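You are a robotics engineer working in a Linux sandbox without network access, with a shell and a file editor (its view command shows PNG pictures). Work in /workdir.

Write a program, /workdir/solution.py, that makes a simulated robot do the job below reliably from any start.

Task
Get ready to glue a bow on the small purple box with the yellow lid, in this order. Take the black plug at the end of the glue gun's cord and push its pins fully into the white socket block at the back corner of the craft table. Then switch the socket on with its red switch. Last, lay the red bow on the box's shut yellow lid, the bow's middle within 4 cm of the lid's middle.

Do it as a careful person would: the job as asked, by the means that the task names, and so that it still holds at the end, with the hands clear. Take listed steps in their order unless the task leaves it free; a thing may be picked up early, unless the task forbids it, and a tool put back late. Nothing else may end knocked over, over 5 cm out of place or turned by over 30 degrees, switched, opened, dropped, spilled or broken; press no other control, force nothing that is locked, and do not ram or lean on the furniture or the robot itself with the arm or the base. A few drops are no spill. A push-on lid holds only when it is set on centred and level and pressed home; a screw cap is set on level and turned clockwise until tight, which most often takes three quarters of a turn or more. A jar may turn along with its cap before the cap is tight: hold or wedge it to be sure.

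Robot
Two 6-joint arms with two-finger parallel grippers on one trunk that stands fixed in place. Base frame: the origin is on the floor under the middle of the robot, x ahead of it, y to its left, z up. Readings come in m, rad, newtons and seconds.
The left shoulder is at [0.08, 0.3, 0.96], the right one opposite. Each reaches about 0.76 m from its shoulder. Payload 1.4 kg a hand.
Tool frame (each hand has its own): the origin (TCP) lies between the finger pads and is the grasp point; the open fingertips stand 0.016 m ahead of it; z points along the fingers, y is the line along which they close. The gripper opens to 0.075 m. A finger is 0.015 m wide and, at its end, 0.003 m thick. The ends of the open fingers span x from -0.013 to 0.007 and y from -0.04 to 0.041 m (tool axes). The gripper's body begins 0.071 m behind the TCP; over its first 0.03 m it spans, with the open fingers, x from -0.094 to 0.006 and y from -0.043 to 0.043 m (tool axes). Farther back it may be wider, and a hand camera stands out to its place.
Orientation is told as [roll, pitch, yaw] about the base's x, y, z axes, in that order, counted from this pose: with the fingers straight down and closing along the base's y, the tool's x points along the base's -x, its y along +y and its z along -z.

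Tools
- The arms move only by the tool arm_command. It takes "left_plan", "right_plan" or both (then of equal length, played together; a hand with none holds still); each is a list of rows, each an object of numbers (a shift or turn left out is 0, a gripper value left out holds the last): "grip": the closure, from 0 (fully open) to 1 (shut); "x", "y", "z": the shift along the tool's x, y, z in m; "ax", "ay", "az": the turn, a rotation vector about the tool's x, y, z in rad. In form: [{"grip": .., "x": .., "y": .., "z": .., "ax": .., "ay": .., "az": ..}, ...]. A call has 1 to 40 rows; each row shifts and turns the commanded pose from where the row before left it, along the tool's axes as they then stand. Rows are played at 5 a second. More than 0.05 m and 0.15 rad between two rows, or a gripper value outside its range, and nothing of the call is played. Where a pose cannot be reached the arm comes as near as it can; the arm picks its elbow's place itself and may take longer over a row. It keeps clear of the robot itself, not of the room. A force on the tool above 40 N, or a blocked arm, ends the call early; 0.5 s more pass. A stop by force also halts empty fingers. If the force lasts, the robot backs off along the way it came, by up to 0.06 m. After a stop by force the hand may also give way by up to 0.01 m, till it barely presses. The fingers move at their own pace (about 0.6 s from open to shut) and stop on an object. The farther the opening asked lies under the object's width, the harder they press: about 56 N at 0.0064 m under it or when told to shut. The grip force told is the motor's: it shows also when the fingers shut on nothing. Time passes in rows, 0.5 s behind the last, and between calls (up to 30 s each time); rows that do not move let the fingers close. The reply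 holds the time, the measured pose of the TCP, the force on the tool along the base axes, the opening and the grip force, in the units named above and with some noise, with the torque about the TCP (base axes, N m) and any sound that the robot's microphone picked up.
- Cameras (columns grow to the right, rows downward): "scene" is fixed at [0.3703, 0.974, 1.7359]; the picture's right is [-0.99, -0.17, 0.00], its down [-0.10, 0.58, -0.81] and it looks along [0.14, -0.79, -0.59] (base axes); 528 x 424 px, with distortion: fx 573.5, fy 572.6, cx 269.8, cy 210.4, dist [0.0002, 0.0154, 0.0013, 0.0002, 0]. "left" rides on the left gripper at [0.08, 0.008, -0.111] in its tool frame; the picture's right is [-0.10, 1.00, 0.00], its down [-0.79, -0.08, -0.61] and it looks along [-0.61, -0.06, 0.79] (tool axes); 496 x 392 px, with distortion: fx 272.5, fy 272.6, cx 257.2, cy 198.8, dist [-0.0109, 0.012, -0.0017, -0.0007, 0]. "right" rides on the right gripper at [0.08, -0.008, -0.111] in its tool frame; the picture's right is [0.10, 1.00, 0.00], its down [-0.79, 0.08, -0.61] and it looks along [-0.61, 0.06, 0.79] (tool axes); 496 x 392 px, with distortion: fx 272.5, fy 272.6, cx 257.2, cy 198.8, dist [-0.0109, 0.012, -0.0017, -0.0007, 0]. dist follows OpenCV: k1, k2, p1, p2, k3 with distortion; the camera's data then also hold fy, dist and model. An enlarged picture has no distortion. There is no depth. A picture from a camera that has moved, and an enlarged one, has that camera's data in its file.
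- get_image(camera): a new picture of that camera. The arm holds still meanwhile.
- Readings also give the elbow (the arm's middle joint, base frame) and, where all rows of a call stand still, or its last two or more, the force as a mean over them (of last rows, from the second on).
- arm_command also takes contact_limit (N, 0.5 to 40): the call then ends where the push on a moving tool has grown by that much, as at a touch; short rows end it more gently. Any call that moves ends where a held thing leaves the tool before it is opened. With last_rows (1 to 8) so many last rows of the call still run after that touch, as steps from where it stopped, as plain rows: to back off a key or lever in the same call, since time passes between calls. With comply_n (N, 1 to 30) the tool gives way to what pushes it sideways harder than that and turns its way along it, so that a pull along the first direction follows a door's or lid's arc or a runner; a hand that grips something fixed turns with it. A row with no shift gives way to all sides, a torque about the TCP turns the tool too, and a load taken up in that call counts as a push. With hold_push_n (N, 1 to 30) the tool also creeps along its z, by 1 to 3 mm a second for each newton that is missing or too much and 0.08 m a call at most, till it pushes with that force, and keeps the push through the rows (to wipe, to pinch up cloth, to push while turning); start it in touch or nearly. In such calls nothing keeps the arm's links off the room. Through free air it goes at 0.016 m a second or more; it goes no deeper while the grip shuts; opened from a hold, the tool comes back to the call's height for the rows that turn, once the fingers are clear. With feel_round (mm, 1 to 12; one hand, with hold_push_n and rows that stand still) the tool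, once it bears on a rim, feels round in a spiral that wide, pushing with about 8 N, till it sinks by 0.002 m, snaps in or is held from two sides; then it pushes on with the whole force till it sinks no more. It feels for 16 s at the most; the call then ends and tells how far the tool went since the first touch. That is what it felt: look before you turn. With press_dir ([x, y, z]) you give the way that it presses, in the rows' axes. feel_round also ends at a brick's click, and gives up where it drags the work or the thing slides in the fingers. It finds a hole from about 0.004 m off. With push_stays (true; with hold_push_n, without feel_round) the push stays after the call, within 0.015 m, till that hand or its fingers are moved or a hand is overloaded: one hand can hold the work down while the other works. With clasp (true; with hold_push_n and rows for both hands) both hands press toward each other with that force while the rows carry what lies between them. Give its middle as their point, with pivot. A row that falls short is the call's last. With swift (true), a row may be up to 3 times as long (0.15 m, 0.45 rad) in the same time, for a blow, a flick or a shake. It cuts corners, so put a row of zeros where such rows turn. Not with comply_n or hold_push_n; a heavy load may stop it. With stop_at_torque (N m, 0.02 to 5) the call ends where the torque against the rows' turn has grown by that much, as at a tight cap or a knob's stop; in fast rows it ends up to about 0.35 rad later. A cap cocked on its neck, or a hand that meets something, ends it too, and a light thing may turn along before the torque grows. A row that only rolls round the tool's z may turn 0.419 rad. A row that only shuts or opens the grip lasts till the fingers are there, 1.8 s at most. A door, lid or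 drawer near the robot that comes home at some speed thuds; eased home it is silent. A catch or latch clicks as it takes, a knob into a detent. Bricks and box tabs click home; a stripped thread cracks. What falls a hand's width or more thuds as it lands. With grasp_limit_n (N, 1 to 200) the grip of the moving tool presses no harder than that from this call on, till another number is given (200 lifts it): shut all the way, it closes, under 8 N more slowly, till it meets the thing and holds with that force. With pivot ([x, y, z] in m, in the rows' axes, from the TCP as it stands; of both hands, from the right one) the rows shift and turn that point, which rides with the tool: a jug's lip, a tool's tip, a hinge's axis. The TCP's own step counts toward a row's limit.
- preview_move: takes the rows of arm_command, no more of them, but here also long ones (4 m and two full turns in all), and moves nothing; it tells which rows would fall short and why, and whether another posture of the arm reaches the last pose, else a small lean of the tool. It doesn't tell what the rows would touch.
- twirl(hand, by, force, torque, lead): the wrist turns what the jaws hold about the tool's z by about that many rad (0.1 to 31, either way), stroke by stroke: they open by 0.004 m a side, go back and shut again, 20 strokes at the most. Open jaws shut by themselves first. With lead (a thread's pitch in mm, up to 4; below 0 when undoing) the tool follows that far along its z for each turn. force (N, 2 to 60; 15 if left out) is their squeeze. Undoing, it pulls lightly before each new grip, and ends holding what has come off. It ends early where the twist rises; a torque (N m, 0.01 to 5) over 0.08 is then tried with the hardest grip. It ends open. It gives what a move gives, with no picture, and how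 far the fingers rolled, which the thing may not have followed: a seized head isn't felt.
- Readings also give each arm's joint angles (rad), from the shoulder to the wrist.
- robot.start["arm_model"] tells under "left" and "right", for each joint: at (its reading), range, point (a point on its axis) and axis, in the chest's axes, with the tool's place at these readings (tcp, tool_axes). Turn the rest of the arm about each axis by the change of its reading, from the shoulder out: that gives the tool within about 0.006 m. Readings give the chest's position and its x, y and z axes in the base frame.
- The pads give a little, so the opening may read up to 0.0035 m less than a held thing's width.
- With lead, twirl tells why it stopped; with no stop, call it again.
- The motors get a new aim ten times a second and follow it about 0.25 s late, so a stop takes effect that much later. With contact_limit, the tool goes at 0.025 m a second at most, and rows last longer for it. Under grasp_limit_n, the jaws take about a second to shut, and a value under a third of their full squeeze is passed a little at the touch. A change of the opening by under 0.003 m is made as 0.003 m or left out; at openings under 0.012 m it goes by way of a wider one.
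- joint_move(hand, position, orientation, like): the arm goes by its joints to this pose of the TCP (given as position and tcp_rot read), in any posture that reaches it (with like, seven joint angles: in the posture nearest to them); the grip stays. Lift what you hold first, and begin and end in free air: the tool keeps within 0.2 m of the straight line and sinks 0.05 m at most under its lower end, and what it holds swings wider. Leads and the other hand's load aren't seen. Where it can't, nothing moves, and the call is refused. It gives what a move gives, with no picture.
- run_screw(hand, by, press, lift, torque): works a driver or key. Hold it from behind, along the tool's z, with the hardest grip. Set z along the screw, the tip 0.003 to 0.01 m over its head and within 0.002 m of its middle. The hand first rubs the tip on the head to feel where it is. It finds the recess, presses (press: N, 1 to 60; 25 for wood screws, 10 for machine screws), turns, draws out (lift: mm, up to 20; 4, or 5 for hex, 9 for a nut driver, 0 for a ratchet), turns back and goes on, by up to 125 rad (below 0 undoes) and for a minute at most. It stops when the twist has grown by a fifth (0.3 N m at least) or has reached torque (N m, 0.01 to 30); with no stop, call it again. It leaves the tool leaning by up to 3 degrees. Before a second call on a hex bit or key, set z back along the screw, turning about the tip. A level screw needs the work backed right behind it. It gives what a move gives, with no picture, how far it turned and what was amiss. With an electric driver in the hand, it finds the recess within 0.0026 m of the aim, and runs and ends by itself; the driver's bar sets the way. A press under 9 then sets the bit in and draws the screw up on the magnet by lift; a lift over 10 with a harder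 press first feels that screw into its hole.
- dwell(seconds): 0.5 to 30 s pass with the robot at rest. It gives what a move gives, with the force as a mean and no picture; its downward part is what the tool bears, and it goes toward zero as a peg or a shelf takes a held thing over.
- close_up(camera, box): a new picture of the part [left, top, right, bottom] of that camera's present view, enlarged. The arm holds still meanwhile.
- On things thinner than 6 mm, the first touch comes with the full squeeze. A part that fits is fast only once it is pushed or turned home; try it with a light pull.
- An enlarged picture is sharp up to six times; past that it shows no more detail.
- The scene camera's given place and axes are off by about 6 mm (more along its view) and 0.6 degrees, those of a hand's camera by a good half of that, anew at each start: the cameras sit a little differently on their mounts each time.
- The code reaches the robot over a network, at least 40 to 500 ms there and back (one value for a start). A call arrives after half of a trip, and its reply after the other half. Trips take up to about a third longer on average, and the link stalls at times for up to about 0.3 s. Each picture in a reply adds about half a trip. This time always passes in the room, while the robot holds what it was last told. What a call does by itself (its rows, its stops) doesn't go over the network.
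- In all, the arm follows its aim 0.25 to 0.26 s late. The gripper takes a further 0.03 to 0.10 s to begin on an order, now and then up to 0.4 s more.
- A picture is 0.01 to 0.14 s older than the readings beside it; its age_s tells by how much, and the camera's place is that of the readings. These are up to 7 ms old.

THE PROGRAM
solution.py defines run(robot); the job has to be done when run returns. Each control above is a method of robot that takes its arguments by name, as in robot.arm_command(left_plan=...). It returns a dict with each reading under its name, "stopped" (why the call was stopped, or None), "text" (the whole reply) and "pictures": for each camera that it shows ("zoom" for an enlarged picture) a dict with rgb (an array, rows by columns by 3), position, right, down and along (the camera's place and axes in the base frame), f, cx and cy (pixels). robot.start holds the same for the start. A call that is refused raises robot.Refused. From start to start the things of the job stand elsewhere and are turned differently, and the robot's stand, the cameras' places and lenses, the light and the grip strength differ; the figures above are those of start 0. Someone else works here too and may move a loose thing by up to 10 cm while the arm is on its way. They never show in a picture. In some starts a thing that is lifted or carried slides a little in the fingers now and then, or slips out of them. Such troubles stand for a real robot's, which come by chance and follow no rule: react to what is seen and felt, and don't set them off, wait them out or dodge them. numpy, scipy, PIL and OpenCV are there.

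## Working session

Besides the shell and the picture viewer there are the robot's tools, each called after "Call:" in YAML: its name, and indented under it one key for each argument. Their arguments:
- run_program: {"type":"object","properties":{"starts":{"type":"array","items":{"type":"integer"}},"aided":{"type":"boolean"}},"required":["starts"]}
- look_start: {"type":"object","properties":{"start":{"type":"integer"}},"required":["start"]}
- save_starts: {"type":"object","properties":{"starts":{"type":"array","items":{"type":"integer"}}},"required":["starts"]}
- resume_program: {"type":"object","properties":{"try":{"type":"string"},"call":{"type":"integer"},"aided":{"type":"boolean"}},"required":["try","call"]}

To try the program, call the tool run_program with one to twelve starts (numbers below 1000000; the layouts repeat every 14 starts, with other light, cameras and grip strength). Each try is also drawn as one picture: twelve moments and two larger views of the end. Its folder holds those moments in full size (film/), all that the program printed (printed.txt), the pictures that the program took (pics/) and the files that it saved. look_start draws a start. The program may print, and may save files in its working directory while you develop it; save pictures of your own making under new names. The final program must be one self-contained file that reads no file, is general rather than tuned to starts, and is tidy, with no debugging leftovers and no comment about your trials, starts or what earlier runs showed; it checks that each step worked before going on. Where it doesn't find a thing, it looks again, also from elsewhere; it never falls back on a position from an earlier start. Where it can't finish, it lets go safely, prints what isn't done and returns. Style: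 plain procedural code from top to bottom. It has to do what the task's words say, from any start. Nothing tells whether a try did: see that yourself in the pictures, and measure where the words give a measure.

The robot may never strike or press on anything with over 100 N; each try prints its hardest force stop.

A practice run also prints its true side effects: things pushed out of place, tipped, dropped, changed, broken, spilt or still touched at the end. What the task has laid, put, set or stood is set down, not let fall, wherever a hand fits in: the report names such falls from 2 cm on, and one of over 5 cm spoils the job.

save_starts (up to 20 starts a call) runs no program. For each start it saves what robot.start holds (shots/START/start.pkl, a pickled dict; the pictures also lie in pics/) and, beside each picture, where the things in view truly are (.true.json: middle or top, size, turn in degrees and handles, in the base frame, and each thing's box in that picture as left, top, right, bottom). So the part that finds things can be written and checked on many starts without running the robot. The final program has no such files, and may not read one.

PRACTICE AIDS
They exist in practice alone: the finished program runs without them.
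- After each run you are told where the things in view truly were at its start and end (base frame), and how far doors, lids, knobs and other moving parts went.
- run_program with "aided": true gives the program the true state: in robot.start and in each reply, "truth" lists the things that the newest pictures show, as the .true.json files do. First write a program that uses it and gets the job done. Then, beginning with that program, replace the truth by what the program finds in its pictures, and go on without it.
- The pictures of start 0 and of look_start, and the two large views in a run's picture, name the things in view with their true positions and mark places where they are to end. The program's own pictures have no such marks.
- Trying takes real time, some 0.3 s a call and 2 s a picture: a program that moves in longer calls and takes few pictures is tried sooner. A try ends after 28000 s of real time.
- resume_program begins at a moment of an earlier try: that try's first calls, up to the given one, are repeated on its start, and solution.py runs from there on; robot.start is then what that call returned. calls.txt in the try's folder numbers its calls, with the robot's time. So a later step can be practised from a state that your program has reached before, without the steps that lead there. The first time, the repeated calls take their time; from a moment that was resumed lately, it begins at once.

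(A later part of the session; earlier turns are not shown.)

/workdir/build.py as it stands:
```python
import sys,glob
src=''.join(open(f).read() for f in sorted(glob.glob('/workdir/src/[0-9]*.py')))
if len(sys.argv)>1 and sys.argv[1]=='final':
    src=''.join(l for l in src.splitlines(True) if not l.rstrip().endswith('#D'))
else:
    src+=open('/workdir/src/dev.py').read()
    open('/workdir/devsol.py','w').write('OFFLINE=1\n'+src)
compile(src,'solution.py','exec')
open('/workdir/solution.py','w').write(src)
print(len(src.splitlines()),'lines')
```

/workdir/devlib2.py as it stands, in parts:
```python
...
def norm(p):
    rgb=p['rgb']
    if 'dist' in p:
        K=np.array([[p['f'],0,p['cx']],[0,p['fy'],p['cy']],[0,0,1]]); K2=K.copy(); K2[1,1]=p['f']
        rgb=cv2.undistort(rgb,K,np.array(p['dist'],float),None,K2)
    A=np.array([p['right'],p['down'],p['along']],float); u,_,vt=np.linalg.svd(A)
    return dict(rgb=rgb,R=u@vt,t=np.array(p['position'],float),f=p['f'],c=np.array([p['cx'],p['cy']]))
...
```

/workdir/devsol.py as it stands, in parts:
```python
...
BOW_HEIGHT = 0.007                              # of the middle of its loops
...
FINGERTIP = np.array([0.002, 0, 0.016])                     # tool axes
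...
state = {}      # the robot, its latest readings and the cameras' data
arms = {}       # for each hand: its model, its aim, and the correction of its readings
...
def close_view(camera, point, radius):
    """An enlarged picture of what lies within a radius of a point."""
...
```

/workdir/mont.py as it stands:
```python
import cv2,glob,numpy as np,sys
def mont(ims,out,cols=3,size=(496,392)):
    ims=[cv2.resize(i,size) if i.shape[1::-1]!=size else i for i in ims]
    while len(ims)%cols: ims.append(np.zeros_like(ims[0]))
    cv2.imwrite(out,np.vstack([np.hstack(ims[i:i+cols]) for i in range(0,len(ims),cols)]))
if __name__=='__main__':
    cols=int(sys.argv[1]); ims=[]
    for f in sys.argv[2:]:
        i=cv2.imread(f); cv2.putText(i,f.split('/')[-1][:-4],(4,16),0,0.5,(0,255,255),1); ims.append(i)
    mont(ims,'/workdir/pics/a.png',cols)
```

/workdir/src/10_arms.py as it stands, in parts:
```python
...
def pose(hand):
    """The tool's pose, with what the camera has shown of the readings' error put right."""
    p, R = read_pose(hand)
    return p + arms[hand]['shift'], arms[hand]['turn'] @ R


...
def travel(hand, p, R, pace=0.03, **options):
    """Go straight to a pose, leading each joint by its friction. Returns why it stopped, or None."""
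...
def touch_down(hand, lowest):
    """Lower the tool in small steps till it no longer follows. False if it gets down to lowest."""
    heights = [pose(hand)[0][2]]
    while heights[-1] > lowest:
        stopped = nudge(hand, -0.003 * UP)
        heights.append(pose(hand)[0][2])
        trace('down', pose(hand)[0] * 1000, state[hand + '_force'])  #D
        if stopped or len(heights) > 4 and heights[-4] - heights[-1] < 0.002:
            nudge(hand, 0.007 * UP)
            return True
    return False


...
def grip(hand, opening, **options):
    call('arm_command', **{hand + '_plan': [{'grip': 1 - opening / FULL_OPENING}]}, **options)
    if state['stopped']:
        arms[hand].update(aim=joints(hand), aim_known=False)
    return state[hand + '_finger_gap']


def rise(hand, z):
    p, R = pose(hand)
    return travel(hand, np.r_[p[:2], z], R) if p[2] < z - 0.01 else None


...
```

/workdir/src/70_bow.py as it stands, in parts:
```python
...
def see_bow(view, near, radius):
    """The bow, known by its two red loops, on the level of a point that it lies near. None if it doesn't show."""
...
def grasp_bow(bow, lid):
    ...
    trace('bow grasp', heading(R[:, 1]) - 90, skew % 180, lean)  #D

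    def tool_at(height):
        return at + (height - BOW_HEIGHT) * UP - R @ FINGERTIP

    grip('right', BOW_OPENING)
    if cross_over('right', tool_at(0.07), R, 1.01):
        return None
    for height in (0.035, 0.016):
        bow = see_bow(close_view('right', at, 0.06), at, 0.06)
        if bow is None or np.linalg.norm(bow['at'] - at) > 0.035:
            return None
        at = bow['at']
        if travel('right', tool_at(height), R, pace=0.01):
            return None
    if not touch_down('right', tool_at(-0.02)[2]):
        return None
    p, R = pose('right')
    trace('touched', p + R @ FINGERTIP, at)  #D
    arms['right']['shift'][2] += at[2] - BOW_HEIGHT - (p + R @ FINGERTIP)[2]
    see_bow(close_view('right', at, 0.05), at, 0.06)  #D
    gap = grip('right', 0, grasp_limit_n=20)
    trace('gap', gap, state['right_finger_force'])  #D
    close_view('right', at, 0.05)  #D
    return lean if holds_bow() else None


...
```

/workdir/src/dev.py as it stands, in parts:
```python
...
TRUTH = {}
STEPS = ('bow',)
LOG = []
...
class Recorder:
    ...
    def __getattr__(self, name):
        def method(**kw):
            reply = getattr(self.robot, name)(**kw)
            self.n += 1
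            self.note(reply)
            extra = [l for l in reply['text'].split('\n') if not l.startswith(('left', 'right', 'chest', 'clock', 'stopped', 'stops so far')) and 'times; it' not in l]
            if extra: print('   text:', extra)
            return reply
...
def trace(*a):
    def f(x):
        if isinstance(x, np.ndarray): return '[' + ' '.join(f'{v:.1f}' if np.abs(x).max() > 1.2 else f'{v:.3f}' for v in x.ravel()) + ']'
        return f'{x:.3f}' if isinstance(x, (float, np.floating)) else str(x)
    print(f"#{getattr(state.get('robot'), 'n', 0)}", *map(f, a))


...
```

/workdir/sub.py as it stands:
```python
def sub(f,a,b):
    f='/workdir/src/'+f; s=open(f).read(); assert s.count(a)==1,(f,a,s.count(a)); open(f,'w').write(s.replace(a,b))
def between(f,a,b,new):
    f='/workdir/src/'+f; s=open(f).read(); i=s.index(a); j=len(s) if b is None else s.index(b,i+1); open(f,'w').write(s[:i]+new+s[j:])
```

Call:
run_program:
  starts: [0,1]
  aided: true

```text
start 0: the program ran to its end; ended at 74 s after 55 calls; force stops 0; side effects: none; picture: runs/011_start0/film.png
truly, at the start (base frame, m): glue gun plug middle [0.576, 0.032, 0.841], turned -101.0 degrees; table socket middle [0.68, 0.35, 0.791], turned -90.0 degrees; socket switch middle [0.68, 0.282, 0.803], turned to -11.0 degrees (shut -11.0, open 11.0); bow middle [0.523, -0.25, 0.825], turned 162.0 degrees; keepsake box middle [0.516, -0.433, 0.882], turned 171.0 degrees; glue gun cord middle [0.324, 0.332, 0.78]; ink pad middle [0.415, -0.2, 0.827], turned -93.0 degrees; hot glue stick middle [0.54, 0.47, 0.867], slid to 0.0 (shut 0.0, open 0.049); rubber stamp middle [0.42, -0.1, 0.851], turned -82.0 degrees; keepsake box drawer middle [0.519, -0.415, 0.842], slid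 to 0.0 (shut 0.0, open 0.095); keepsake box lid middle [0.517, -0.429, 0.948], turned to -0.0 degrees (shut 0.0, open 110.0); glue gun middle [0.54, 0.554, 0.815], turned 90.0 degrees; glue gun trigger middle [0.54, 0.547, 0.807], turned to -0.0 degrees (shut 0.0, open 24.0); top craft chest drawer middle [0.502, -0.18, 0.697], slid to 0.0 (shut 0.0, open 0.353); stick-on gem middle [0.545, -0.13, 0.825], turned -90.0 degrees; backing card middle [0.545, -0.107, 0.82], turned -90.0 degrees
truly, at the end (base frame, m): glue gun plug middle [0.576, 0.032, 0.841], turned -101.0 degrees; table socket middle [0.68, 0.35, 0.791], turned -90.0 degrees; socket switch middle [0.68, 0.282, 0.803], turned to -11.0 degrees (shut -11.0, open 11.0); bow middle [0.51, -0.428, 0.956], turned 162.0 degrees; keepsake box middle [0.516, -0.433, 0.882], turned 171.0 degrees; keepsake box lid middle [0.517, -0.429, 0.948], turned to -0.0 degrees (shut 0.0, open 110.0); glue gun cord middle [0.324, 0.332, 0.78]; keepsake box drawer middle [0.519, -0.415, 0.842], slid to 0.0 (shut 0.0, open 0.095); hot glue stick middle [0.54, 0.47, 0.867], slid to 0.0 (shut 0.0, open 0.049); ink pad middle [0.415, -0.2, 0.827], turned -93.0 degrees; rubber stamp middle [0.42, -0.1, 0.851], turned -82.0 degrees; glue gun middle [0.54, 0.554, 0.815], turned 90.0 degrees; glue gun trigger middle [0.54, 0.547, 0.807], turned to -0.0 degrees (shut 0.0, open 24.0); stick-on gem middle [0.545, -0.13, 0.825], turned -90.0 degrees; backing card middle [0.545, -0.107, 0.82], turned -90.0 degrees; stick-on gem middle [0.545, -0.085, 0.825], turned -90.0 degrees
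truly, parts that move: socket switch turns from -11 (shut) to 11 (open) degrees: -11 at the start, -11 to -11 on the way, -11 at the end; hot glue stick slides from 0 (shut) to 49 (open) mm: 0 at the start, 0 to 0 on the way, 0 at the end; keepsake box drawer slides from 0 (shut) to 95 (open) mm: 0 at the start, 0 to 0 on the way, 0 at the end; keepsake box lid turns from 0 (shut) to 110 (open) degrees: -0 at the start, -0 to -0 on the way, -0 at the end; glue gun trigger turns from 0 (shut) to 24 (open) degrees: -0 at the start, -0 to -0 on the way, -0 at the end; top craft chest drawer slides from 0 (shut) to 353 (open) mm: 0 at the start, 0 to 0 on the way, 0 at the end; dial turns from 0 (shut) to 355 (open) degrees: 0 at the start, 0 to 0 on the way, 0 at the end
.023 11.650 161.626
#13 see_bow 1 [0.523, -0.25, 0.825] 162.0 0 [0.82, 0.831]
#16   red [0.520 -0.248 0.827] 0.061 0.020 10.620 165.803
#16 see_bow 1 [0.523, -0.25, 0.825] 162.0 0 [0.82, 0.831]
#16 bow grasp -14.197 0 15
#21   red [0.522 -0.250 0.827] 0.059 0.020 10.120 165.669
#21 see_bow 1 [0.523, -0.25, 0.825] 162.0 0 [0.82, 0.831]
#23   red [0.522 -0.251 0.827] 0.060 0.020 10.190 165.544
#23 see_bow 1 [0.523, -0.25, 0.825] 162.0 0 [0.82, 0.831]
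#25 down [517.7 -250.3 845.0] [2.7, 1.0, 1.6]
#26 down [518.7 -250.6 842.6] [-0.4, 0.2, 1.1]
#27 down [518.9 -250.5 840.6] [0.5, 0.9, 2.4]
#28 down [518.0 -250.4 836.9] [-1.2, 0.7, 2.0]
#29 down [518.0 -250.7 835.9] [-3.9, 0.2, 2.5]
#30 down [517.9 -250.7 835.8] [-1.7, 1.5, 4.5]
#31 down [517.9 -250.7 835.8] [-0.6, 1.4, 5.1]
#32 touched [0.520 -0.251 0.820] [0.522 -0.251 0.827]
#33   red [0.521 -0.251 0.827] 0.061 0.020 10.440 165.204
#33 see_bow 1 [0.523, -0.25, 0.825] 162.0 0 [0.82, 0.831]
#34 gap 0.018 16.500
   text: ['taken']
#38 see_lid 0.983 {'at': array([ 0.508, -0.424,  0.951]), 'heading': 174} [0.516, -0.433, 0.882] 171.0 0 [0.82, 0.945]
#38 fit_lid 48 [0.0 13.0 18.0 17.0] [0.131 -0.528 -0.155] [-0.5 -0.2 -4.1]
#38 lid {'at': array([ 0.508 , -0.4236,  0.951 ]), 'heading': 174} [1.9 -3.9 1.0] [0.0 0.0 -2.5]
   text: ['taken']
#40 see_lid 0.845 {'at': array([ 0.508, -0.428,  0.951]), 'heading': 174} [0.516, -0.433, 0.882] 171.0 0 [0.82, 0.945]
#40 fit_lid 44 [0.0 9.0 18.0 17.0] [0.330 0.044 -0.074] [-0.5 -1.7 2.7]
#40 lid {'at': array([ 0.5086, -0.4265,  0.951 ]), 'heading': 174} [2.2 -3.8 0.9] [0.000 0.000 -0.002]
#42 down [503.2 -422.9 977.3] [4.5, -2.0, 2.2]
#43 down [503.2 -422.8 973.3] [5.1, -1.1, 1.7]
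#44 down [503.0 -422.0 969.4] [-3.5, 0.6, -1.2]
#45 down [503.3 -422.6 969.4] [4.6, -0.9, 1.2]
#46 down [503.4 -422.5 969.2] [5.0, -0.3, 2.8]
#47 down [503.4 -422.7 969.0] [5.6, -1.7, 5.2]
#48 touched True [0.507 -0.423 0.954]
   text: ['taken']
#51 see_lid 1.171 {'at': array([ 0.492, -0.44 ,  0.951]), 'heading': 174} [0.516, -0.433, 0.882] 171.0 0 [0.82, 0.945]
   text: ['taken']
#53 see_lid 1.233 {'at': array([ 0.508, -0.42 ,  0.951]), 'heading': 174} [0.516, -0.433, 0.882] 171.0 0 [0.82, 0.945]
#53 fit_lid 80 [20.0 20.0 20.0 20.0] [-0.4 -2.2 0.2] [-13.5 2.2 -10.1]
#53 lid {'at': array([ 0.519 , -0.4223,  0.951 ]), 'heading': 174} [1.9 -6.1 1.2] [0.0 0.0 -5.3]
#53   red [0.507 -0.419 0.958] 0.060 0.018 9.300 164.893
#53 see_bow 1 [0.51, -0.428, 0.956] 162.0 0 [0.951, 0.962]
#53 laid [-11.6 3.4 7.0]

start 1: the program ran to its end; ended at 71 s after 53 calls; force stops 0; side effects: none; picture: runs/011_start1/film.png
truly, at the start (base frame, m): glue gun plug middle [0.454, 0.136, 0.841], turned -95.0 degrees; table socket middle [0.68, 0.35, 0.791], turned -90.0 degrees; socket switch middle [0.68, 0.282, 0.803], turned to -11.0 degrees (shut -11.0, open 11.0); bow middle [0.556, -0.231, 0.825], turned -18.0 degrees; keepsake box middle [0.54, -0.414, 0.882], turned -71.0 degrees; ink pad middle [0.415, -0.2, 0.827], turned -93.0 degrees; glue gun cord middle [0.274, 0.381, 0.774]; hot glue stick middle [0.54, 0.47, 0.867], slid to 0.0 (shut 0.0, open 0.049); rubber stamp middle [0.42, -0.1, 0.851], turned -82.0 degrees; keepsake box drawer middle [0.523, -0.42, 0.842], slid to 0.0 (shut 0.0, open 0.095); keepsake box lid middle [0.536, -0.415, 0.948], turned to -0.0 degrees (shut 0.0, open 110.0); glue gun middle [0.54, 0.554, 0.815], turned 90.0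 degrees; top craft chest drawer middle [0.502, -0.18, 0.697], slid to 0.0 (shut 0.0, open 0.353); glue gun trigger middle [0.54, 0.547, 0.807], turned to -0.0 degrees (shut 0.0, open 24.0); stick-on gem middle [0.545, -0.13, 0.825], turned -90.0 degrees; backing card middle [0.545, -0.107, 0.82], turned -90.0 degrees
truly, at the end (base frame, m): glue gun plug middle [0.454, 0.136, 0.841], turned -95.0 degrees; table socket middle [0.68, 0.35, 0.791], turned -90.0 degrees; socket switch middle [0.68, 0.282, 0.803], turned to -11.0 degrees (shut -11.0, open 11.0); bow middle [0.535, -0.417, 0.956], turned -23.0 degrees; keepsake box middle [0.542, -0.415, 0.882], turned -71.0 degrees; keepsake box lid middle [0.538, -0.416, 0.948], turned to -0.0 degrees (shut 0.0, open 110.0); ink pad middle [0.415, -0.2, 0.827], turned -93.0 degrees; keepsake box drawer middle [0.525, -0.421, 0.842], slid to 0.0 (shut 0.0, open 0.095); glue gun cord middle [0.274, 0.381, 0.774]; hot glue stick middle [0.54, 0.47, 0.867], slid to 0.0 (shut 0.0, open 0.049); rubber stamp middle [0.42, -0.1, 0.851], turned -82.0 degrees; glue gun middle [0.54, 0.554, 0.815], turned 90.0 degrees; glue gun trigger middle [0.54, 0.547, 0.807], turned to -0.0 degrees (shut 0.0, open 24.0); stick-on gem middle [0.545, -0.13, 0.825], turned -90.0 degrees; backing card middle [0.545, -0.107, 0.82], turned -90.0 degrees; stick-on gem middle [0.545, -0.085, 0.825], turned -90.0 degrees
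truly, parts that move: socket switch turns from -11 (shut) to 11 (open) degrees: -11 at the start, -11 to -11 on the way, -11 at the end; hot glue stick slides from 0 (shut) to 49 (open) mm: 0 at the start, 0 to 0 on the way, 0 at the end; keepsake box drawer slides from 0 (shut) to 95 (open) mm: 0 at the start, 0 to 0 on the way, 0 at the end; keepsake box lid turns from 0 (shut) to 110 (open) degrees: -0 at the start, -0 to -0 on the way, -0 at the end; top craft chest drawer slides from 0 (shut) to 353 (open) mm: 0 at the start, 0 to 0 on the way, 0 at the end; glue gun trigger turns from 0 (shut) to 24 (open) degrees: -0 at the start, -0 to -0 on the way, -0 at the end; dial turns from 0 (shut) to 355 (open) degrees: 0 at the start, 0 to 0 on the way, 0 at the end
#13   red [0.560 -0.226 0.827] 0.056 0.022 10.550 162.377
#13 see_bow 1 [0.556, -0.231, 0.825] -18.0 0 [0.82, 0.831]
#16   red [0.566 -0.236 0.827] 0.061 0.021 11.120 163.326
#16 see_bow 1 [0.556, -0.231, 0.825] -18.0 0 [0.82, 0.831]
#16 bow grasp -26.674 170 40
#21   red [0.567 -0.243 0.827] 0.064 0.021 12.210 162.525
#21 see_bow 1 [0.556, -0.231, 0.825] -18.0 0 [0.82, 0.831]
#23   red [0.569 -0.244 0.827] 0.069 0.022 13.780 161.965
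#23 see_bow 1 [0.556, -0.231, 0.825] -18.0 0 [0.82, 0.831]
#25 down [559.3 -240.5 842.9] [1.0, 1.5, 2.3]
#26 down [559.3 -240.1 841.0] [-0.1, -0.5, 1.8]
#27 down [559.3 -240.1 840.7] [-0.5, 0.2, 5.6]
#28 down [559.4 -240.1 840.7] [-0.3, 1.4, 5.8]
#29 down [559.4 -240.3 840.7] [-3.3, 0.4, 6.3]
#30 touched [0.567 -0.244 0.827] [0.569 -0.244 0.827]
#31   red [0.552 -0.235 0.827] 0.065 0.019 11.990 161.448
#31 see_bow 1 [0.556, -0.231, 0.825] -18.0 0 [0.82, 0.831]
#32 gap 0.018 15.600
   text: ['taken']
#36 see_lid 1.169 {'at': array([ 0.532, -0.416,  0.951]), 'heading': 111} [0.54, -0.414, 0.882] -71.0 0 [0.82, 0.945]
#36 fit_lid 69 [14.0 20.0 15.0 20.0] [0.112 -0.942 0.284] [-14.9 3.0 3.6]
#36 lid {'at': array([ 0.5462, -0.4196,  0.951 ]), 'heading': 111} [0.2 -4.3 0.5] [0.0 0.0 10.0]
   text: ['taken']
#38 see_lid 0.993 {'at': array([ 0.544, -0.42 ,  0.951]), 'heading': 108} [0.54, -0.414, 0.882] -71.0 0 [0.82, 0.945]
#38 fit_lid 46 [0.0 20.0 10.0 16.0] [0.7 -0.3 -2.3] [3.6 -0.6 -1.7]
#38 lid {'at': array([ 0.5421, -0.4149,  0.951 ]), 'heading': 108} [0.8 -4.6 -1.8] [0.0 0.0 8.3]
#40 down [536.9 -415.9 970.7] [2.6, 0.1, 2.0]
#41 down [537.4 -416.0 968.4] [1.4, 0.4, 1.6]
#42 down [537.2 -416.1 966.5] [-0.8, 0.0, 0.3]
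#43 down [537.7 -416.2 966.4] [-0.9, 1.0, 1.8]
#44 down [538.0 -416.3 966.0] [1.6, -0.7, 4.4]
#45 down [539.7 -416.6 965.6] [2.9, 0.4, 4.4]
#46 touched True [0.548 -0.420 0.952]
   text: ['taken']
#49 see_lid 0.966 {'at': array([ 0.544, -0.408,  0.951]), 'heading': 108} [0.542, -0.415, 0.882] -71.0 0 [0.82, 0.945]
   text: ['taken']
#51 see_lid 1.201 {'at': array([ 0.548, -0.416,  0.951]), 'heading': 108} [0.542, -0.415, 0.882] -71.0 0 [0.82, 0.945]
#51 fit_lid 80 [20.0 20.0 20.0 20.0] [-0.900 0.973 -0.823] [2.8 7.8 5.0]
#51 lid {'at': array([ 0.5464, -0.4212,  0.951 ]), 'heading': 108} [-0.1 -3.7 -2.6] [0.0 0.0 11.6]
#51   red [0.540 -0.422 0.958] 0.061 0.019 10.040 155.712
#51   red [0.597 -0.294 0.958] 0.027 0.007 1.930 -178.662
#51 see_bow 1 [0.535, -0.417, 0.956] -23.0 0 [0.951, 0.962]
#51 laid [-6.4 -0.6 7.0]
```

```bash
cd /workdir && ls runs/011_start1/pics/*.png | tr '\n' ' '; head -12 runs/011_start1/printed.txt; python3 mont.py 4 $(ls runs/011_start1/pics/*.png | tail -n +4 | head -16)
```

```text
runs/011_start1/pics/000_left.png runs/011_start1/pics/000_right.png runs/011_start1/pics/000_scene.png runs/011_start1/pics/011_scene.png runs/011_start1/pics/013_right.png runs/011_start1/pics/014_scene.png runs/011_start1/pics/015_zoom.png runs/011_start1/pics/018_zoom.png runs/011_start1/pics/024_zoom.png runs/011_start1/pics/027_zoom.png runs/011_start1/pics/036_zoom.png runs/011_start1/pics/039_zoom.png runs/011_start1/pics/042_right.png runs/011_start1/pics/045_right.png runs/011_start1/pics/058_scene.png runs/011_start1/pics/060_right.png    text: ['taken']
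#9 see_lid 1.163 {'at': array([ 0.544, -0.408,  0.951]), 'heading': 108} [0.54, -0.414, 0.882] -71.0 0 [0.82, 0.945]
   text: ['taken']
#11 see_lid 1.009 {'at': array([ 0.512, -0.408,  0.951]), 'heading': 111} [0.54, -0.414, 0.882] -71.0 0 [0.82, 0.945]
#11 fit_lid 75 [18.0 20.0 17.0 20.0] [0.1 -3.4 0.2] [-36.5 4.7 4.4]
#11 lid {'at': array([ 0.5449, -0.4132,  0.951 ]), 'heading': 111} [0.1 -3.4 0.2] [0.0 0.0 11.6]
   text: ['taken']
#13   red [0.560 -0.226 0.827] 0.056 0.022 10.550 162.377
#13 see_bow 1 [0.556, -0.231, 0.825] -18.0 0 [0.82, 0.831]
#16   red [0.566 -0.236 0.827] 0.061 0.021 11.120 163.326
#16 see_bow 1 [0.556, -0.231, 0.825] -18.0 0 [0.82, 0.831]
#16 bow grasp -26.674 170 40
```

View /workdir/pics/a.png

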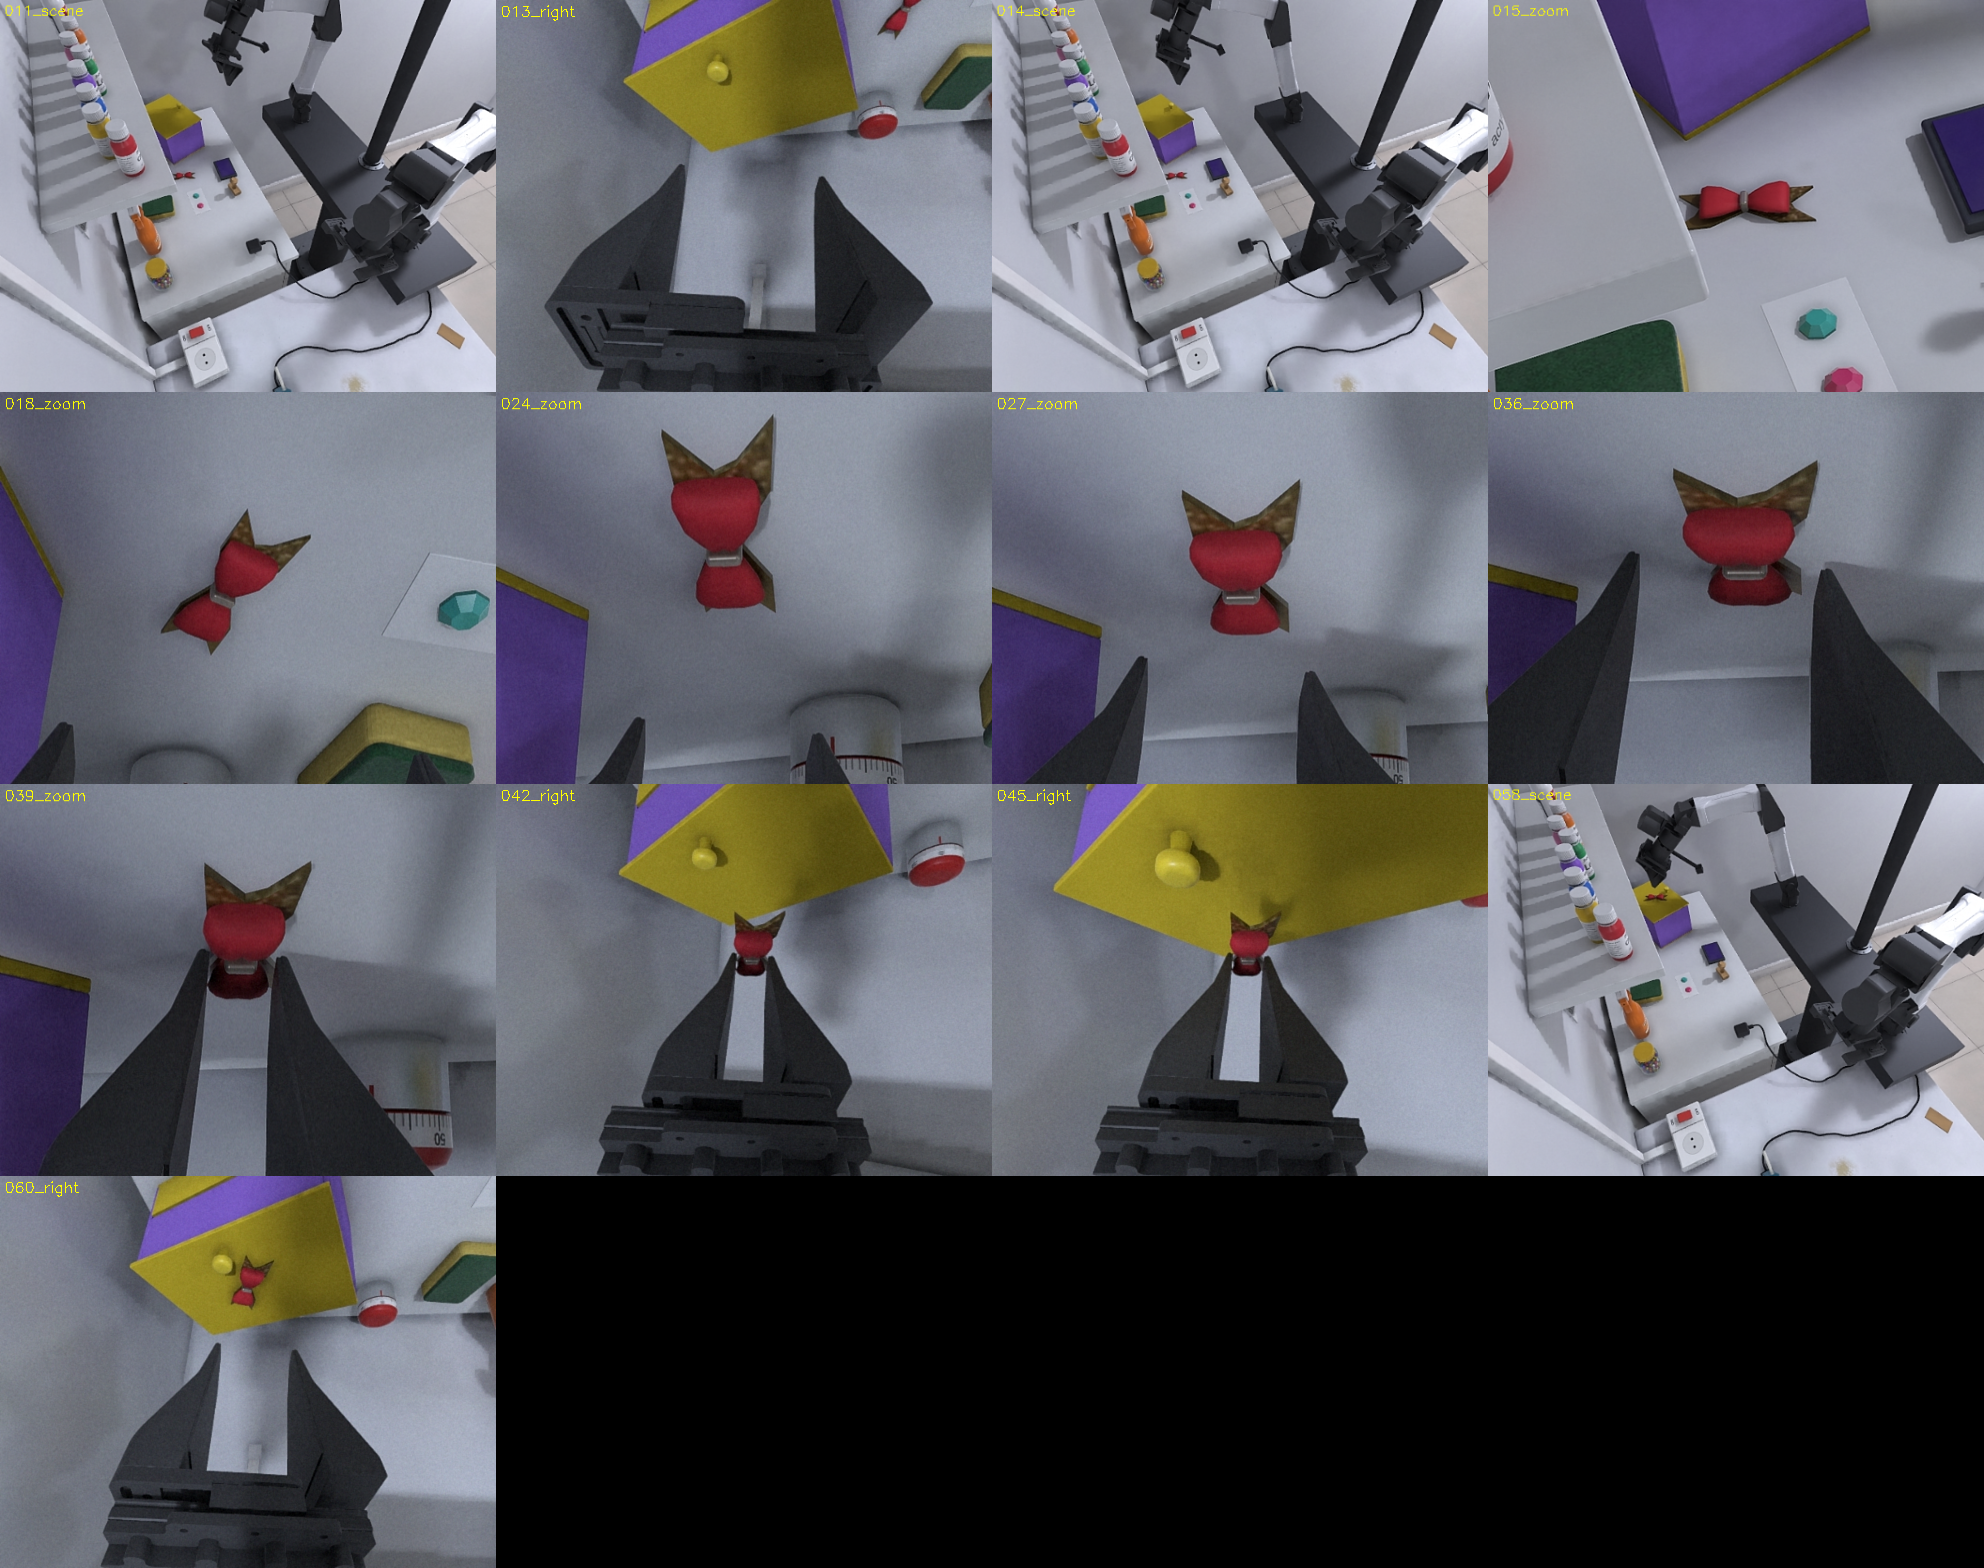

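```bash
cd /workdir && python3 - <<'E'
from sub import *
between('70_bow.py','''    for height in (0.035, 0.016):''','''    gap = grip('right', 0''','''    for height in (0.035, 0.014, 0.014, 0.014, None):
        bow = see_bow(close_view('right', at, 0.06), at, 0.06)
        if bow is None or np.linalg.norm(bow['at'] - at) > 0.04:
            return None
        at = bow['at']
        error = tool_at(0) - pose('right')[0]
        trace('bow error', error * 1000)  #D
        if height is None or np.linalg.norm(error) < 0.007:
            break
        if rise('right', tool_at(0.022)[2]) or travel('right', tool_at(height), R, pace=0.01):
            return None
        if height < 0.02:
            if not touch_down('right', tool_at(-0.02)[2]):
                return None
            p, axes = pose('right')
            trace('touched', p + axes @ FINGERTIP, at)  #D
            arms['right']['shift'][2] += at[2] - BOW_HEIGHT - (p + axes @ FINGERTIP)[2]
''')
sub('dev.py',"STEPS = ('bow',)","STEPS = ('plug', 'bow')")
sub('dev.py',"'stops so far')","'stops so far', 'taken')")
sub('10_arms.py',"        trace('down', pose(hand)[0] * 1000, state[hand + '_force'])  #D\n","")
E
python3 build.py
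```

```text
1196 lines
```

Call:
run_program:
  starts: [9,2]
  aided: true

```text
start 9: the program ran to its end; ended at 212 s after 143 calls; force stops 1, the hardest at 40 N; side effects: none; picture: runs/012_start9/film.png
truly, at the start (base frame, m): glue gun plug middle [0.425, 0.114, 0.841], turned 54.0 degrees; table socket middle [0.63, 0.35, 0.791], turned -90.0 degrees; socket switch middle [0.63, 0.282, 0.803], turned to -11.0 degrees (shut -11.0, open 11.0); bow middle [0.479, -0.18, 0.825], turned -8.0 degrees; keepsake box middle [0.471, -0.418, 0.882], turned -15.0 degrees; ink pad middle [0.365, -0.2, 0.827], turned -93.0 degrees; rubber stamp middle [0.37, -0.1, 0.851], turned -82.0 degrees; glue gun cord middle [0.304, 0.347, 0.777]; stick-on gem middle [0.495, -0.13, 0.825], turned -90.0 degrees; backing card middle [0.495, -0.107, 0.82], turned -90.0 degrees; stick-on gem middle [0.495, -0.085, 0.825], turned -90.0 degrees; hot glue stick middle [0.49, 0.47, 0.867], slid to 0.0 (shut 0.0, open 0.049); top craft chest drawer middle [0.452, -0.18, 0.697], slid to 0.0 (shut 0.0, open 0.353); keepsake box lid middle [0.47, -0.422, 0.948], turned to -0.0 degrees (shut 0.0, open 110.0); glue gun middle [0.49, 0.554, 0.815], turned 90.0 degrees; sponge middle [0.62, -0.12, 0.836]
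truly, at the end (base frame, m): glue gun plug middle [0.63, 0.35, 0.805], turned 90.0 degrees; table socket middle [0.63, 0.35, 0.791], turned -90.0 degrees; socket switch middle [0.63, 0.282, 0.803], turned to 11.0 degrees (shut -11.0, open 11.0); bow middle [0.468, -0.422, 0.956], turned -19.0 degrees; keepsake box middle [0.471, -0.418, 0.882], turned -15.0 degrees; keepsake box lid middle [0.47, -0.422, 0.948], turned to -0.0 degrees (shut 0.0, open 110.0); hot glue stick middle [0.49, 0.47, 0.867], slid to 0.0 (shut 0.0, open 0.049); ink pad middle [0.365, -0.2, 0.827], turned -93.0 degrees; glue gun cord middle [0.377, 0.419, 0.769]; rubber stamp middle [0.37, -0.1, 0.851], turned -82.0 degrees; glue gun middle [0.49, 0.554, 0.815], turned 90.0 degrees; stick-on gem middle [0.495, -0.133, 0.825], turned -90.0 degrees; backing card middle [0.495, -0.11, 0.82], turned -90.0 degrees; stick-on gem middle [0.495, -0.088, 0.825], turned -90.0 degrees; dial middle [0.67, -0.23, 0.868], turned to 0.0 degrees (shut 0.0, open 355.0); paint bottle middle [0.648, -0.225, 1.336], turned -90.0 degrees
truly, parts that move: socket switch turns from -11 (shut) to 11 (open) degrees: -11 at the start, -11 to 11 on the way, 11 at the end; hot glue stick slides from 0 (shut) to 49 (open) mm: 0 at the start, 0 to 0 on the way, 0 at the end; top craft chest drawer slides from 0 (shut) to 353 (open) mm: 0 at the start, 0 to 0 on the way, 0 at the end; keepsake box lid turns from 0 (shut) to 110 (open) degrees: -0 at the start, -0 to -0 on the way, -0 at the end; dial turns from 0 (shut) to 355 (open) degrees: 0 at the start, 0 to 0 on the way, 0 at the end
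['heard: click']
#87 pressed rocker [9.0 1.3 5.7] [-4.8, 0.6, -0.1]
#90 rocker -16.999 17.843 [-13.8 7.9] height -1.130 [0.63, 0.282, 0.803] 11.0
#94 see_lid 1.197 {'at': array([ 0.468, -0.424,  0.951]), 'heading': 165} [0.471, -0.418, 0.882] -15.0 0 [0.82, 0.945]
#96 see_lid 1.259 {'at': array([ 0.472, -0.432,  0.951]), 'heading': 168} [0.471, -0.418, 0.882] -15.0 0 [0.82, 0.945]
#96 fit_lid 79 [20.0 20.0 20.0 20.0] [1.5 -2.3 1.0] [-3.7 -11.4 -13.1]
#96 lid {'at': array([ 0.4729, -0.4244,  0.951 ]), 'heading': 168} [1.5 -2.3 1.0] [0.0 0.0 -9.0]
#98   red [0.475 -0.186 0.827] 0.056 0.020 9.520 171.813
#98 see_bow 1 [0.479, -0.18, 0.825] -8.0 0 [0.82, 0.831]
#101   red [0.485 -0.178 0.827] 0.063 0.021 11.160 176.879
#101 see_bow 1 [0.479, -0.18, 0.825] -8.0 0 [0.82, 0.831]
#101 bow grasp -3.121 0 15
#106   red [0.477 -0.180 0.827] 0.057 0.019 9.170 175.585
#106 see_bow 1 [0.479, -0.18, 0.825] -8.0 0 [0.82, 0.831]
#106 bow error [-7.1 -1.8 -72.6]
#108   red [0.473 -0.180 0.827] 0.057 0.019 9.270 175.575
#108 see_bow 1 [0.479, -0.18, 0.825] -8.0 0 [0.82, 0.831]
#108 bow error [-2.4 0.3 -30.2]
#121 touched [0.474 -0.179 0.814] [0.473 -0.180 0.827]
#122   red [0.475 -0.180 0.827] 0.062 0.019 10.410 175.643
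#122 see_bow 1 [0.479, -0.18, 0.825] -8.0 0 [0.82, 0.831]
#122 bow error [1.8 -0.7 0.0]
#123 gap 0.018 14.700
#127 see_lid 0.967 {'at': array([ 0.48 , -0.428,  0.951]), 'heading': 168} [0.471, -0.418, 0.882] -15.0 0 [0.82, 0.945]
#127 fit_lid 48 [0.0 11.0 18.0 19.0] [0.9 1.8 0.0] [19.6 -7.7 0.5]
#127 lid {'at': array([ 0.4628, -0.4217,  0.951 ]), 'heading': 168} [2.5 -0.5 1.0] [0.0 0.0 -6.1]
#129 see_lid 0.831 {'at': array([ 0.46 , -0.424,  0.951]), 'heading': 168} [0.471, -0.418, 0.882] -15.0 0 [0.82, 0.945]
#129 fit_lid 41 [0.0 6.0 17.0 18.0] [-0.172 0.262 -0.217] [-0.9 -0.1 2.5]
#129 lid {'at': array([ 0.4614, -0.4233,  0.951 ]), 'heading': 168} [2.3 -0.2 0.8] [0.0 0.0 -4.0]
#136 touched True [0.461 -0.421 0.955]
#139 see_lid 1.018 {'at': array([ 0.472, -0.424,  0.951]), 'heading': 165} [0.471, -0.418, 0.882] -15.0 0 [0.82, 0.945]
#141 see_lid 1.158 {'at': array([ 0.468, -0.42 ,  0.951]), 'heading': 168} [0.471, -0.418, 0.882] -15.0 0 [0.82, 0.945]
#141 fit_lid 76 [16.0 20.0 20.0 20.0] [0.0 -2.1 0.6] [-8.5 -0.3 -9.5]
#141 lid {'at': array([ 0.474 , -0.4209,  0.951 ]), 'heading': 168} [2.3 -2.3 1.4] [0.0 0.0 -9.0]
#141   red [0.466 -0.422 0.958] 0.061 0.019 9.700 164.811
#141 see_bow 1 [0.468, -0.422, 0.956] -19.0 0 [0.951, 0.962]
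#141 laid [-7.7 -0.9 7.0]

start 2: the program ran to its end; ended at 218 s after 160 calls; force stops 0; side effects: none; picture: runs/012_start2/film.png
truly, at the start (base frame, m): glue gun plug middle [0.391, 0.03, 0.841], turned -28.0 degrees; table socket middle [0.63, 0.35, 0.791], turned -90.0 degrees; socket switch middle [0.63, 0.282, 0.803], turned to -11.0 degrees (shut -11.0, open 11.0); bow middle [0.501, -0.23, 0.825], turned -4.0 degrees; keepsake box middle [0.444, -0.415, 0.882], turned 17.0 degrees; ink pad middle [0.365, -0.2, 0.827], turned -93.0 degrees; rubber stamp middle [0.37, -0.1, 0.851], turned -82.0 degrees; stick-on gem middle [0.495, -0.13, 0.825], turned -90.0 degrees; backing card middle [0.495, -0.107, 0.82], turned -90.0 degrees; stick-on gem middle [0.495, -0.085, 0.825], turned -90.0 degrees; hot glue stick middle [0.49, 0.47, 0.867], slid to 0.0 (shut 0.0, open 0.049); top craft chest drawer middle [0.452, -0.18, 0.697], slid to 0.0 (shut 0.0, open 0.353); keepsake box lid middle [0.445, -0.419, 0.948], turned to -0.0 degrees (shut 0.0, open 110.0); glue gun cord middle [0.216, 0.315, 0.776]; glue gun middle [0.49, 0.554, 0.815], turned 90.0 degrees; sponge middle [0.62, -0.12, 0.836]
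truly, at the end (base frame, m): glue gun plug middle [0.63, 0.35, 0.809], turned 90.0 degrees; table socket middle [0.63, 0.35, 0.791], turned -90.0 degrees; socket switch middle [0.63, 0.282, 0.803], turned to -10.9 degrees (shut -11.0, open 11.0); bow middle [0.449, -0.412, 0.956], turned -13.0 degrees; keepsake box middle [0.444, -0.415, 0.882], turned 17.0 degrees; keepsake box lid middle [0.445, -0.419, 0.948], turned to -0.0 degrees (shut 0.0, open 110.0); hot glue stick middle [0.49, 0.47, 0.867], slid to 0.0 (shut 0.0, open 0.049); ink pad middle [0.365, -0.2, 0.827], turned -93.0 degrees; glue gun cord middle [0.36, 0.355, 0.773]; glue gun middle [0.49, 0.554, 0.815], turned 90.0 degrees; rubber stamp middle [0.37, -0.1, 0.851], turned -82.0 degrees; stick-on gem middle [0.495, -0.13, 0.825], turned -90.0 degrees; backing card middle [0.495, -0.107, 0.82], turned -90.0 degrees; stick-on gem middle [0.495, -0.085, 0.825], turned -90.0 degrees; dial middle [0.67, -0.23, 0.868], turned to 0.0 degrees (shut 0.0, open 355.0); paint bottle middle [0.648, -0.225, 1.336], turned -90.0 degrees
truly, parts that move: socket switch turns from -11 (shut) to 11 (open) degrees: -11 at the start, -11 to -10.4 on the way, -10.9 at the end; hot glue stick slides from 0 (shut) to 49 (open) mm: 0 at the start, 0 to 0 on the way, 0 at the end; top craft chest drawer slides from 0 (shut) to 353 (open) mm: 0 at the start, 0 to 0 on the way, 0 at the end; keepsake box lid turns from 0 (shut) to 110 (open) degrees: -0 at the start, -0 to -0 on the way, -0 at the end; dial turns from 0 (shut) to 355 (open) degrees: 0 at the start, 0 to 0 on the way, 0 at the end; small spray bottle trigger turns from 0 (shut) to 20 (open) degrees: -0 at the start, -0 to -0 on the way, -0 at the end
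 -0.2, 0.1]
#103 rocker -16.009 26.820 [-16.0 5.8] height 6.127 [0.63, 0.282, 0.803] -10.9
#107 see_lid 0.962 {'at': array([ 0.432, -0.416,  0.951]), 'heading': 18} [0.444, -0.415, 0.882] 17.0 0 [0.82, 0.945]
#109 see_lid 1.039 {'at': array([ 0.46 , -0.432,  0.951]), 'heading': 12} [0.444, -0.415, 0.882] 17.0 0 [0.82, 0.945]
#109 fit_lid 78 [20.0 20.0 20.0 18.0] [3.6 0.3 -2.4] [14.3 -8.6 -7.3]
#109 lid {'at': array([ 0.4472, -0.4227,  0.951 ]), 'heading': 12} [3.6 0.3 -2.4] [0.0 0.0 -9.7]
#111   red [0.486 -0.229 0.827] 0.056 0.020 9.750 175.438
#111 see_bow 1 [0.501, -0.23, 0.825] -4.0 0 [0.82, 0.831]
#114   red [0.512 -0.224 0.827] 0.064 0.021 11.900 173.418
#114 see_bow 1 [0.501, -0.23, 0.825] -4.0 0 [0.82, 0.831]
#114 bow grasp -6.582 0 15
#119   red [0.504 -0.220 0.827] 0.058 0.020 9.550 172.320
#119 see_bow 1 [0.501, -0.23, 0.825] -4.0 0 [0.82, 0.831]
#119 bow error [-5.9 5.5 -63.9]
#121   red [0.501 -0.220 0.827] 0.058 0.019 9.640 172.900
#121 see_bow 1 [0.501, -0.23, 0.825] -4.0 0 [0.82, 0.831]
#121 bow error [-0.9 2.2 -31.1]
#135 touched [0.501 -0.220 0.815] [0.501 -0.220 0.827]
#136   red [0.501 -0.221 0.827] 0.062 0.020 10.570 172.456
#136 see_bow 1 [0.501, -0.23, 0.825] -4.0 0 [0.82, 0.831]
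#136 bow error [1.0 -1.3 0.0]
#137 gap 0.018 15.500
#141 see_lid 0.949 {'at': array([ 0.452, -0.416,  0.951]), 'heading': 12} [0.444, -0.415, 0.882] 17.0 0 [0.82, 0.945]
#141 fit_lid 53 [13.0 6.0 16.0 18.0] [1.120 -0.565 -0.372] [-0.3 -3.0 -4.3]
#141 lid {'at': array([ 0.4517, -0.414 ,  0.951 ]), 'heading': 12} [4.7 -0.3 -2.7] [0.0 0.0 -8.3]
#143 see_lid 0.859 {'at': array([ 0.448, -0.412,  0.951]), 'heading': 12} [0.444, -0.415, 0.882] 17.0 0 [0.82, 0.945]
#143 fit_lid 46 [16.0 0.0 14.0 16.0] [-1.5 1.5 -0.5] [7.7 6.1 3.6]
#143 lid {'at': array([ 0.4429, -0.4149,  0.951 ]), 'heading': 12} [3.2 1.2 -3.3] [0.0 0.0 -6.7]
#153 touched True [0.449 -0.415 0.950]
#156 see_lid 1.049 {'at': array([ 0.432, -0.416,  0.951]), 'heading': 18} [0.444, -0.415, 0.882] 17.0 0 [0.82, 0.945]
#158 see_lid 1.214 {'at': array([ 0.444, -0.424,  0.951]), 'heading': 12} [0.444, -0.415, 0.882] 17.0 0 [0.82, 0.945]
#158 fit_lid 79 [20.0 20.0 20.0 19.0] [0.317 -0.636 0.805] [-4.4 -4.5 -4.7]
#158 lid {'at': array([ 0.4473, -0.4215,  0.951 ]), 'heading': 12} [3.5 0.6 -2.5] [0.0 0.0 -10.3]
#158   red [0.447 -0.417 0.958] 0.060 0.018 9.420 164.073
#158   red [0.557 -0.296 0.958] 0.032 0.009 2.760 -178.669
#158 see_bow 1 [0.449, -0.412, 0.956] -13.0 0 [0.951, 0.962]
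#158 laid [-0.2 4.6 7.0]
```

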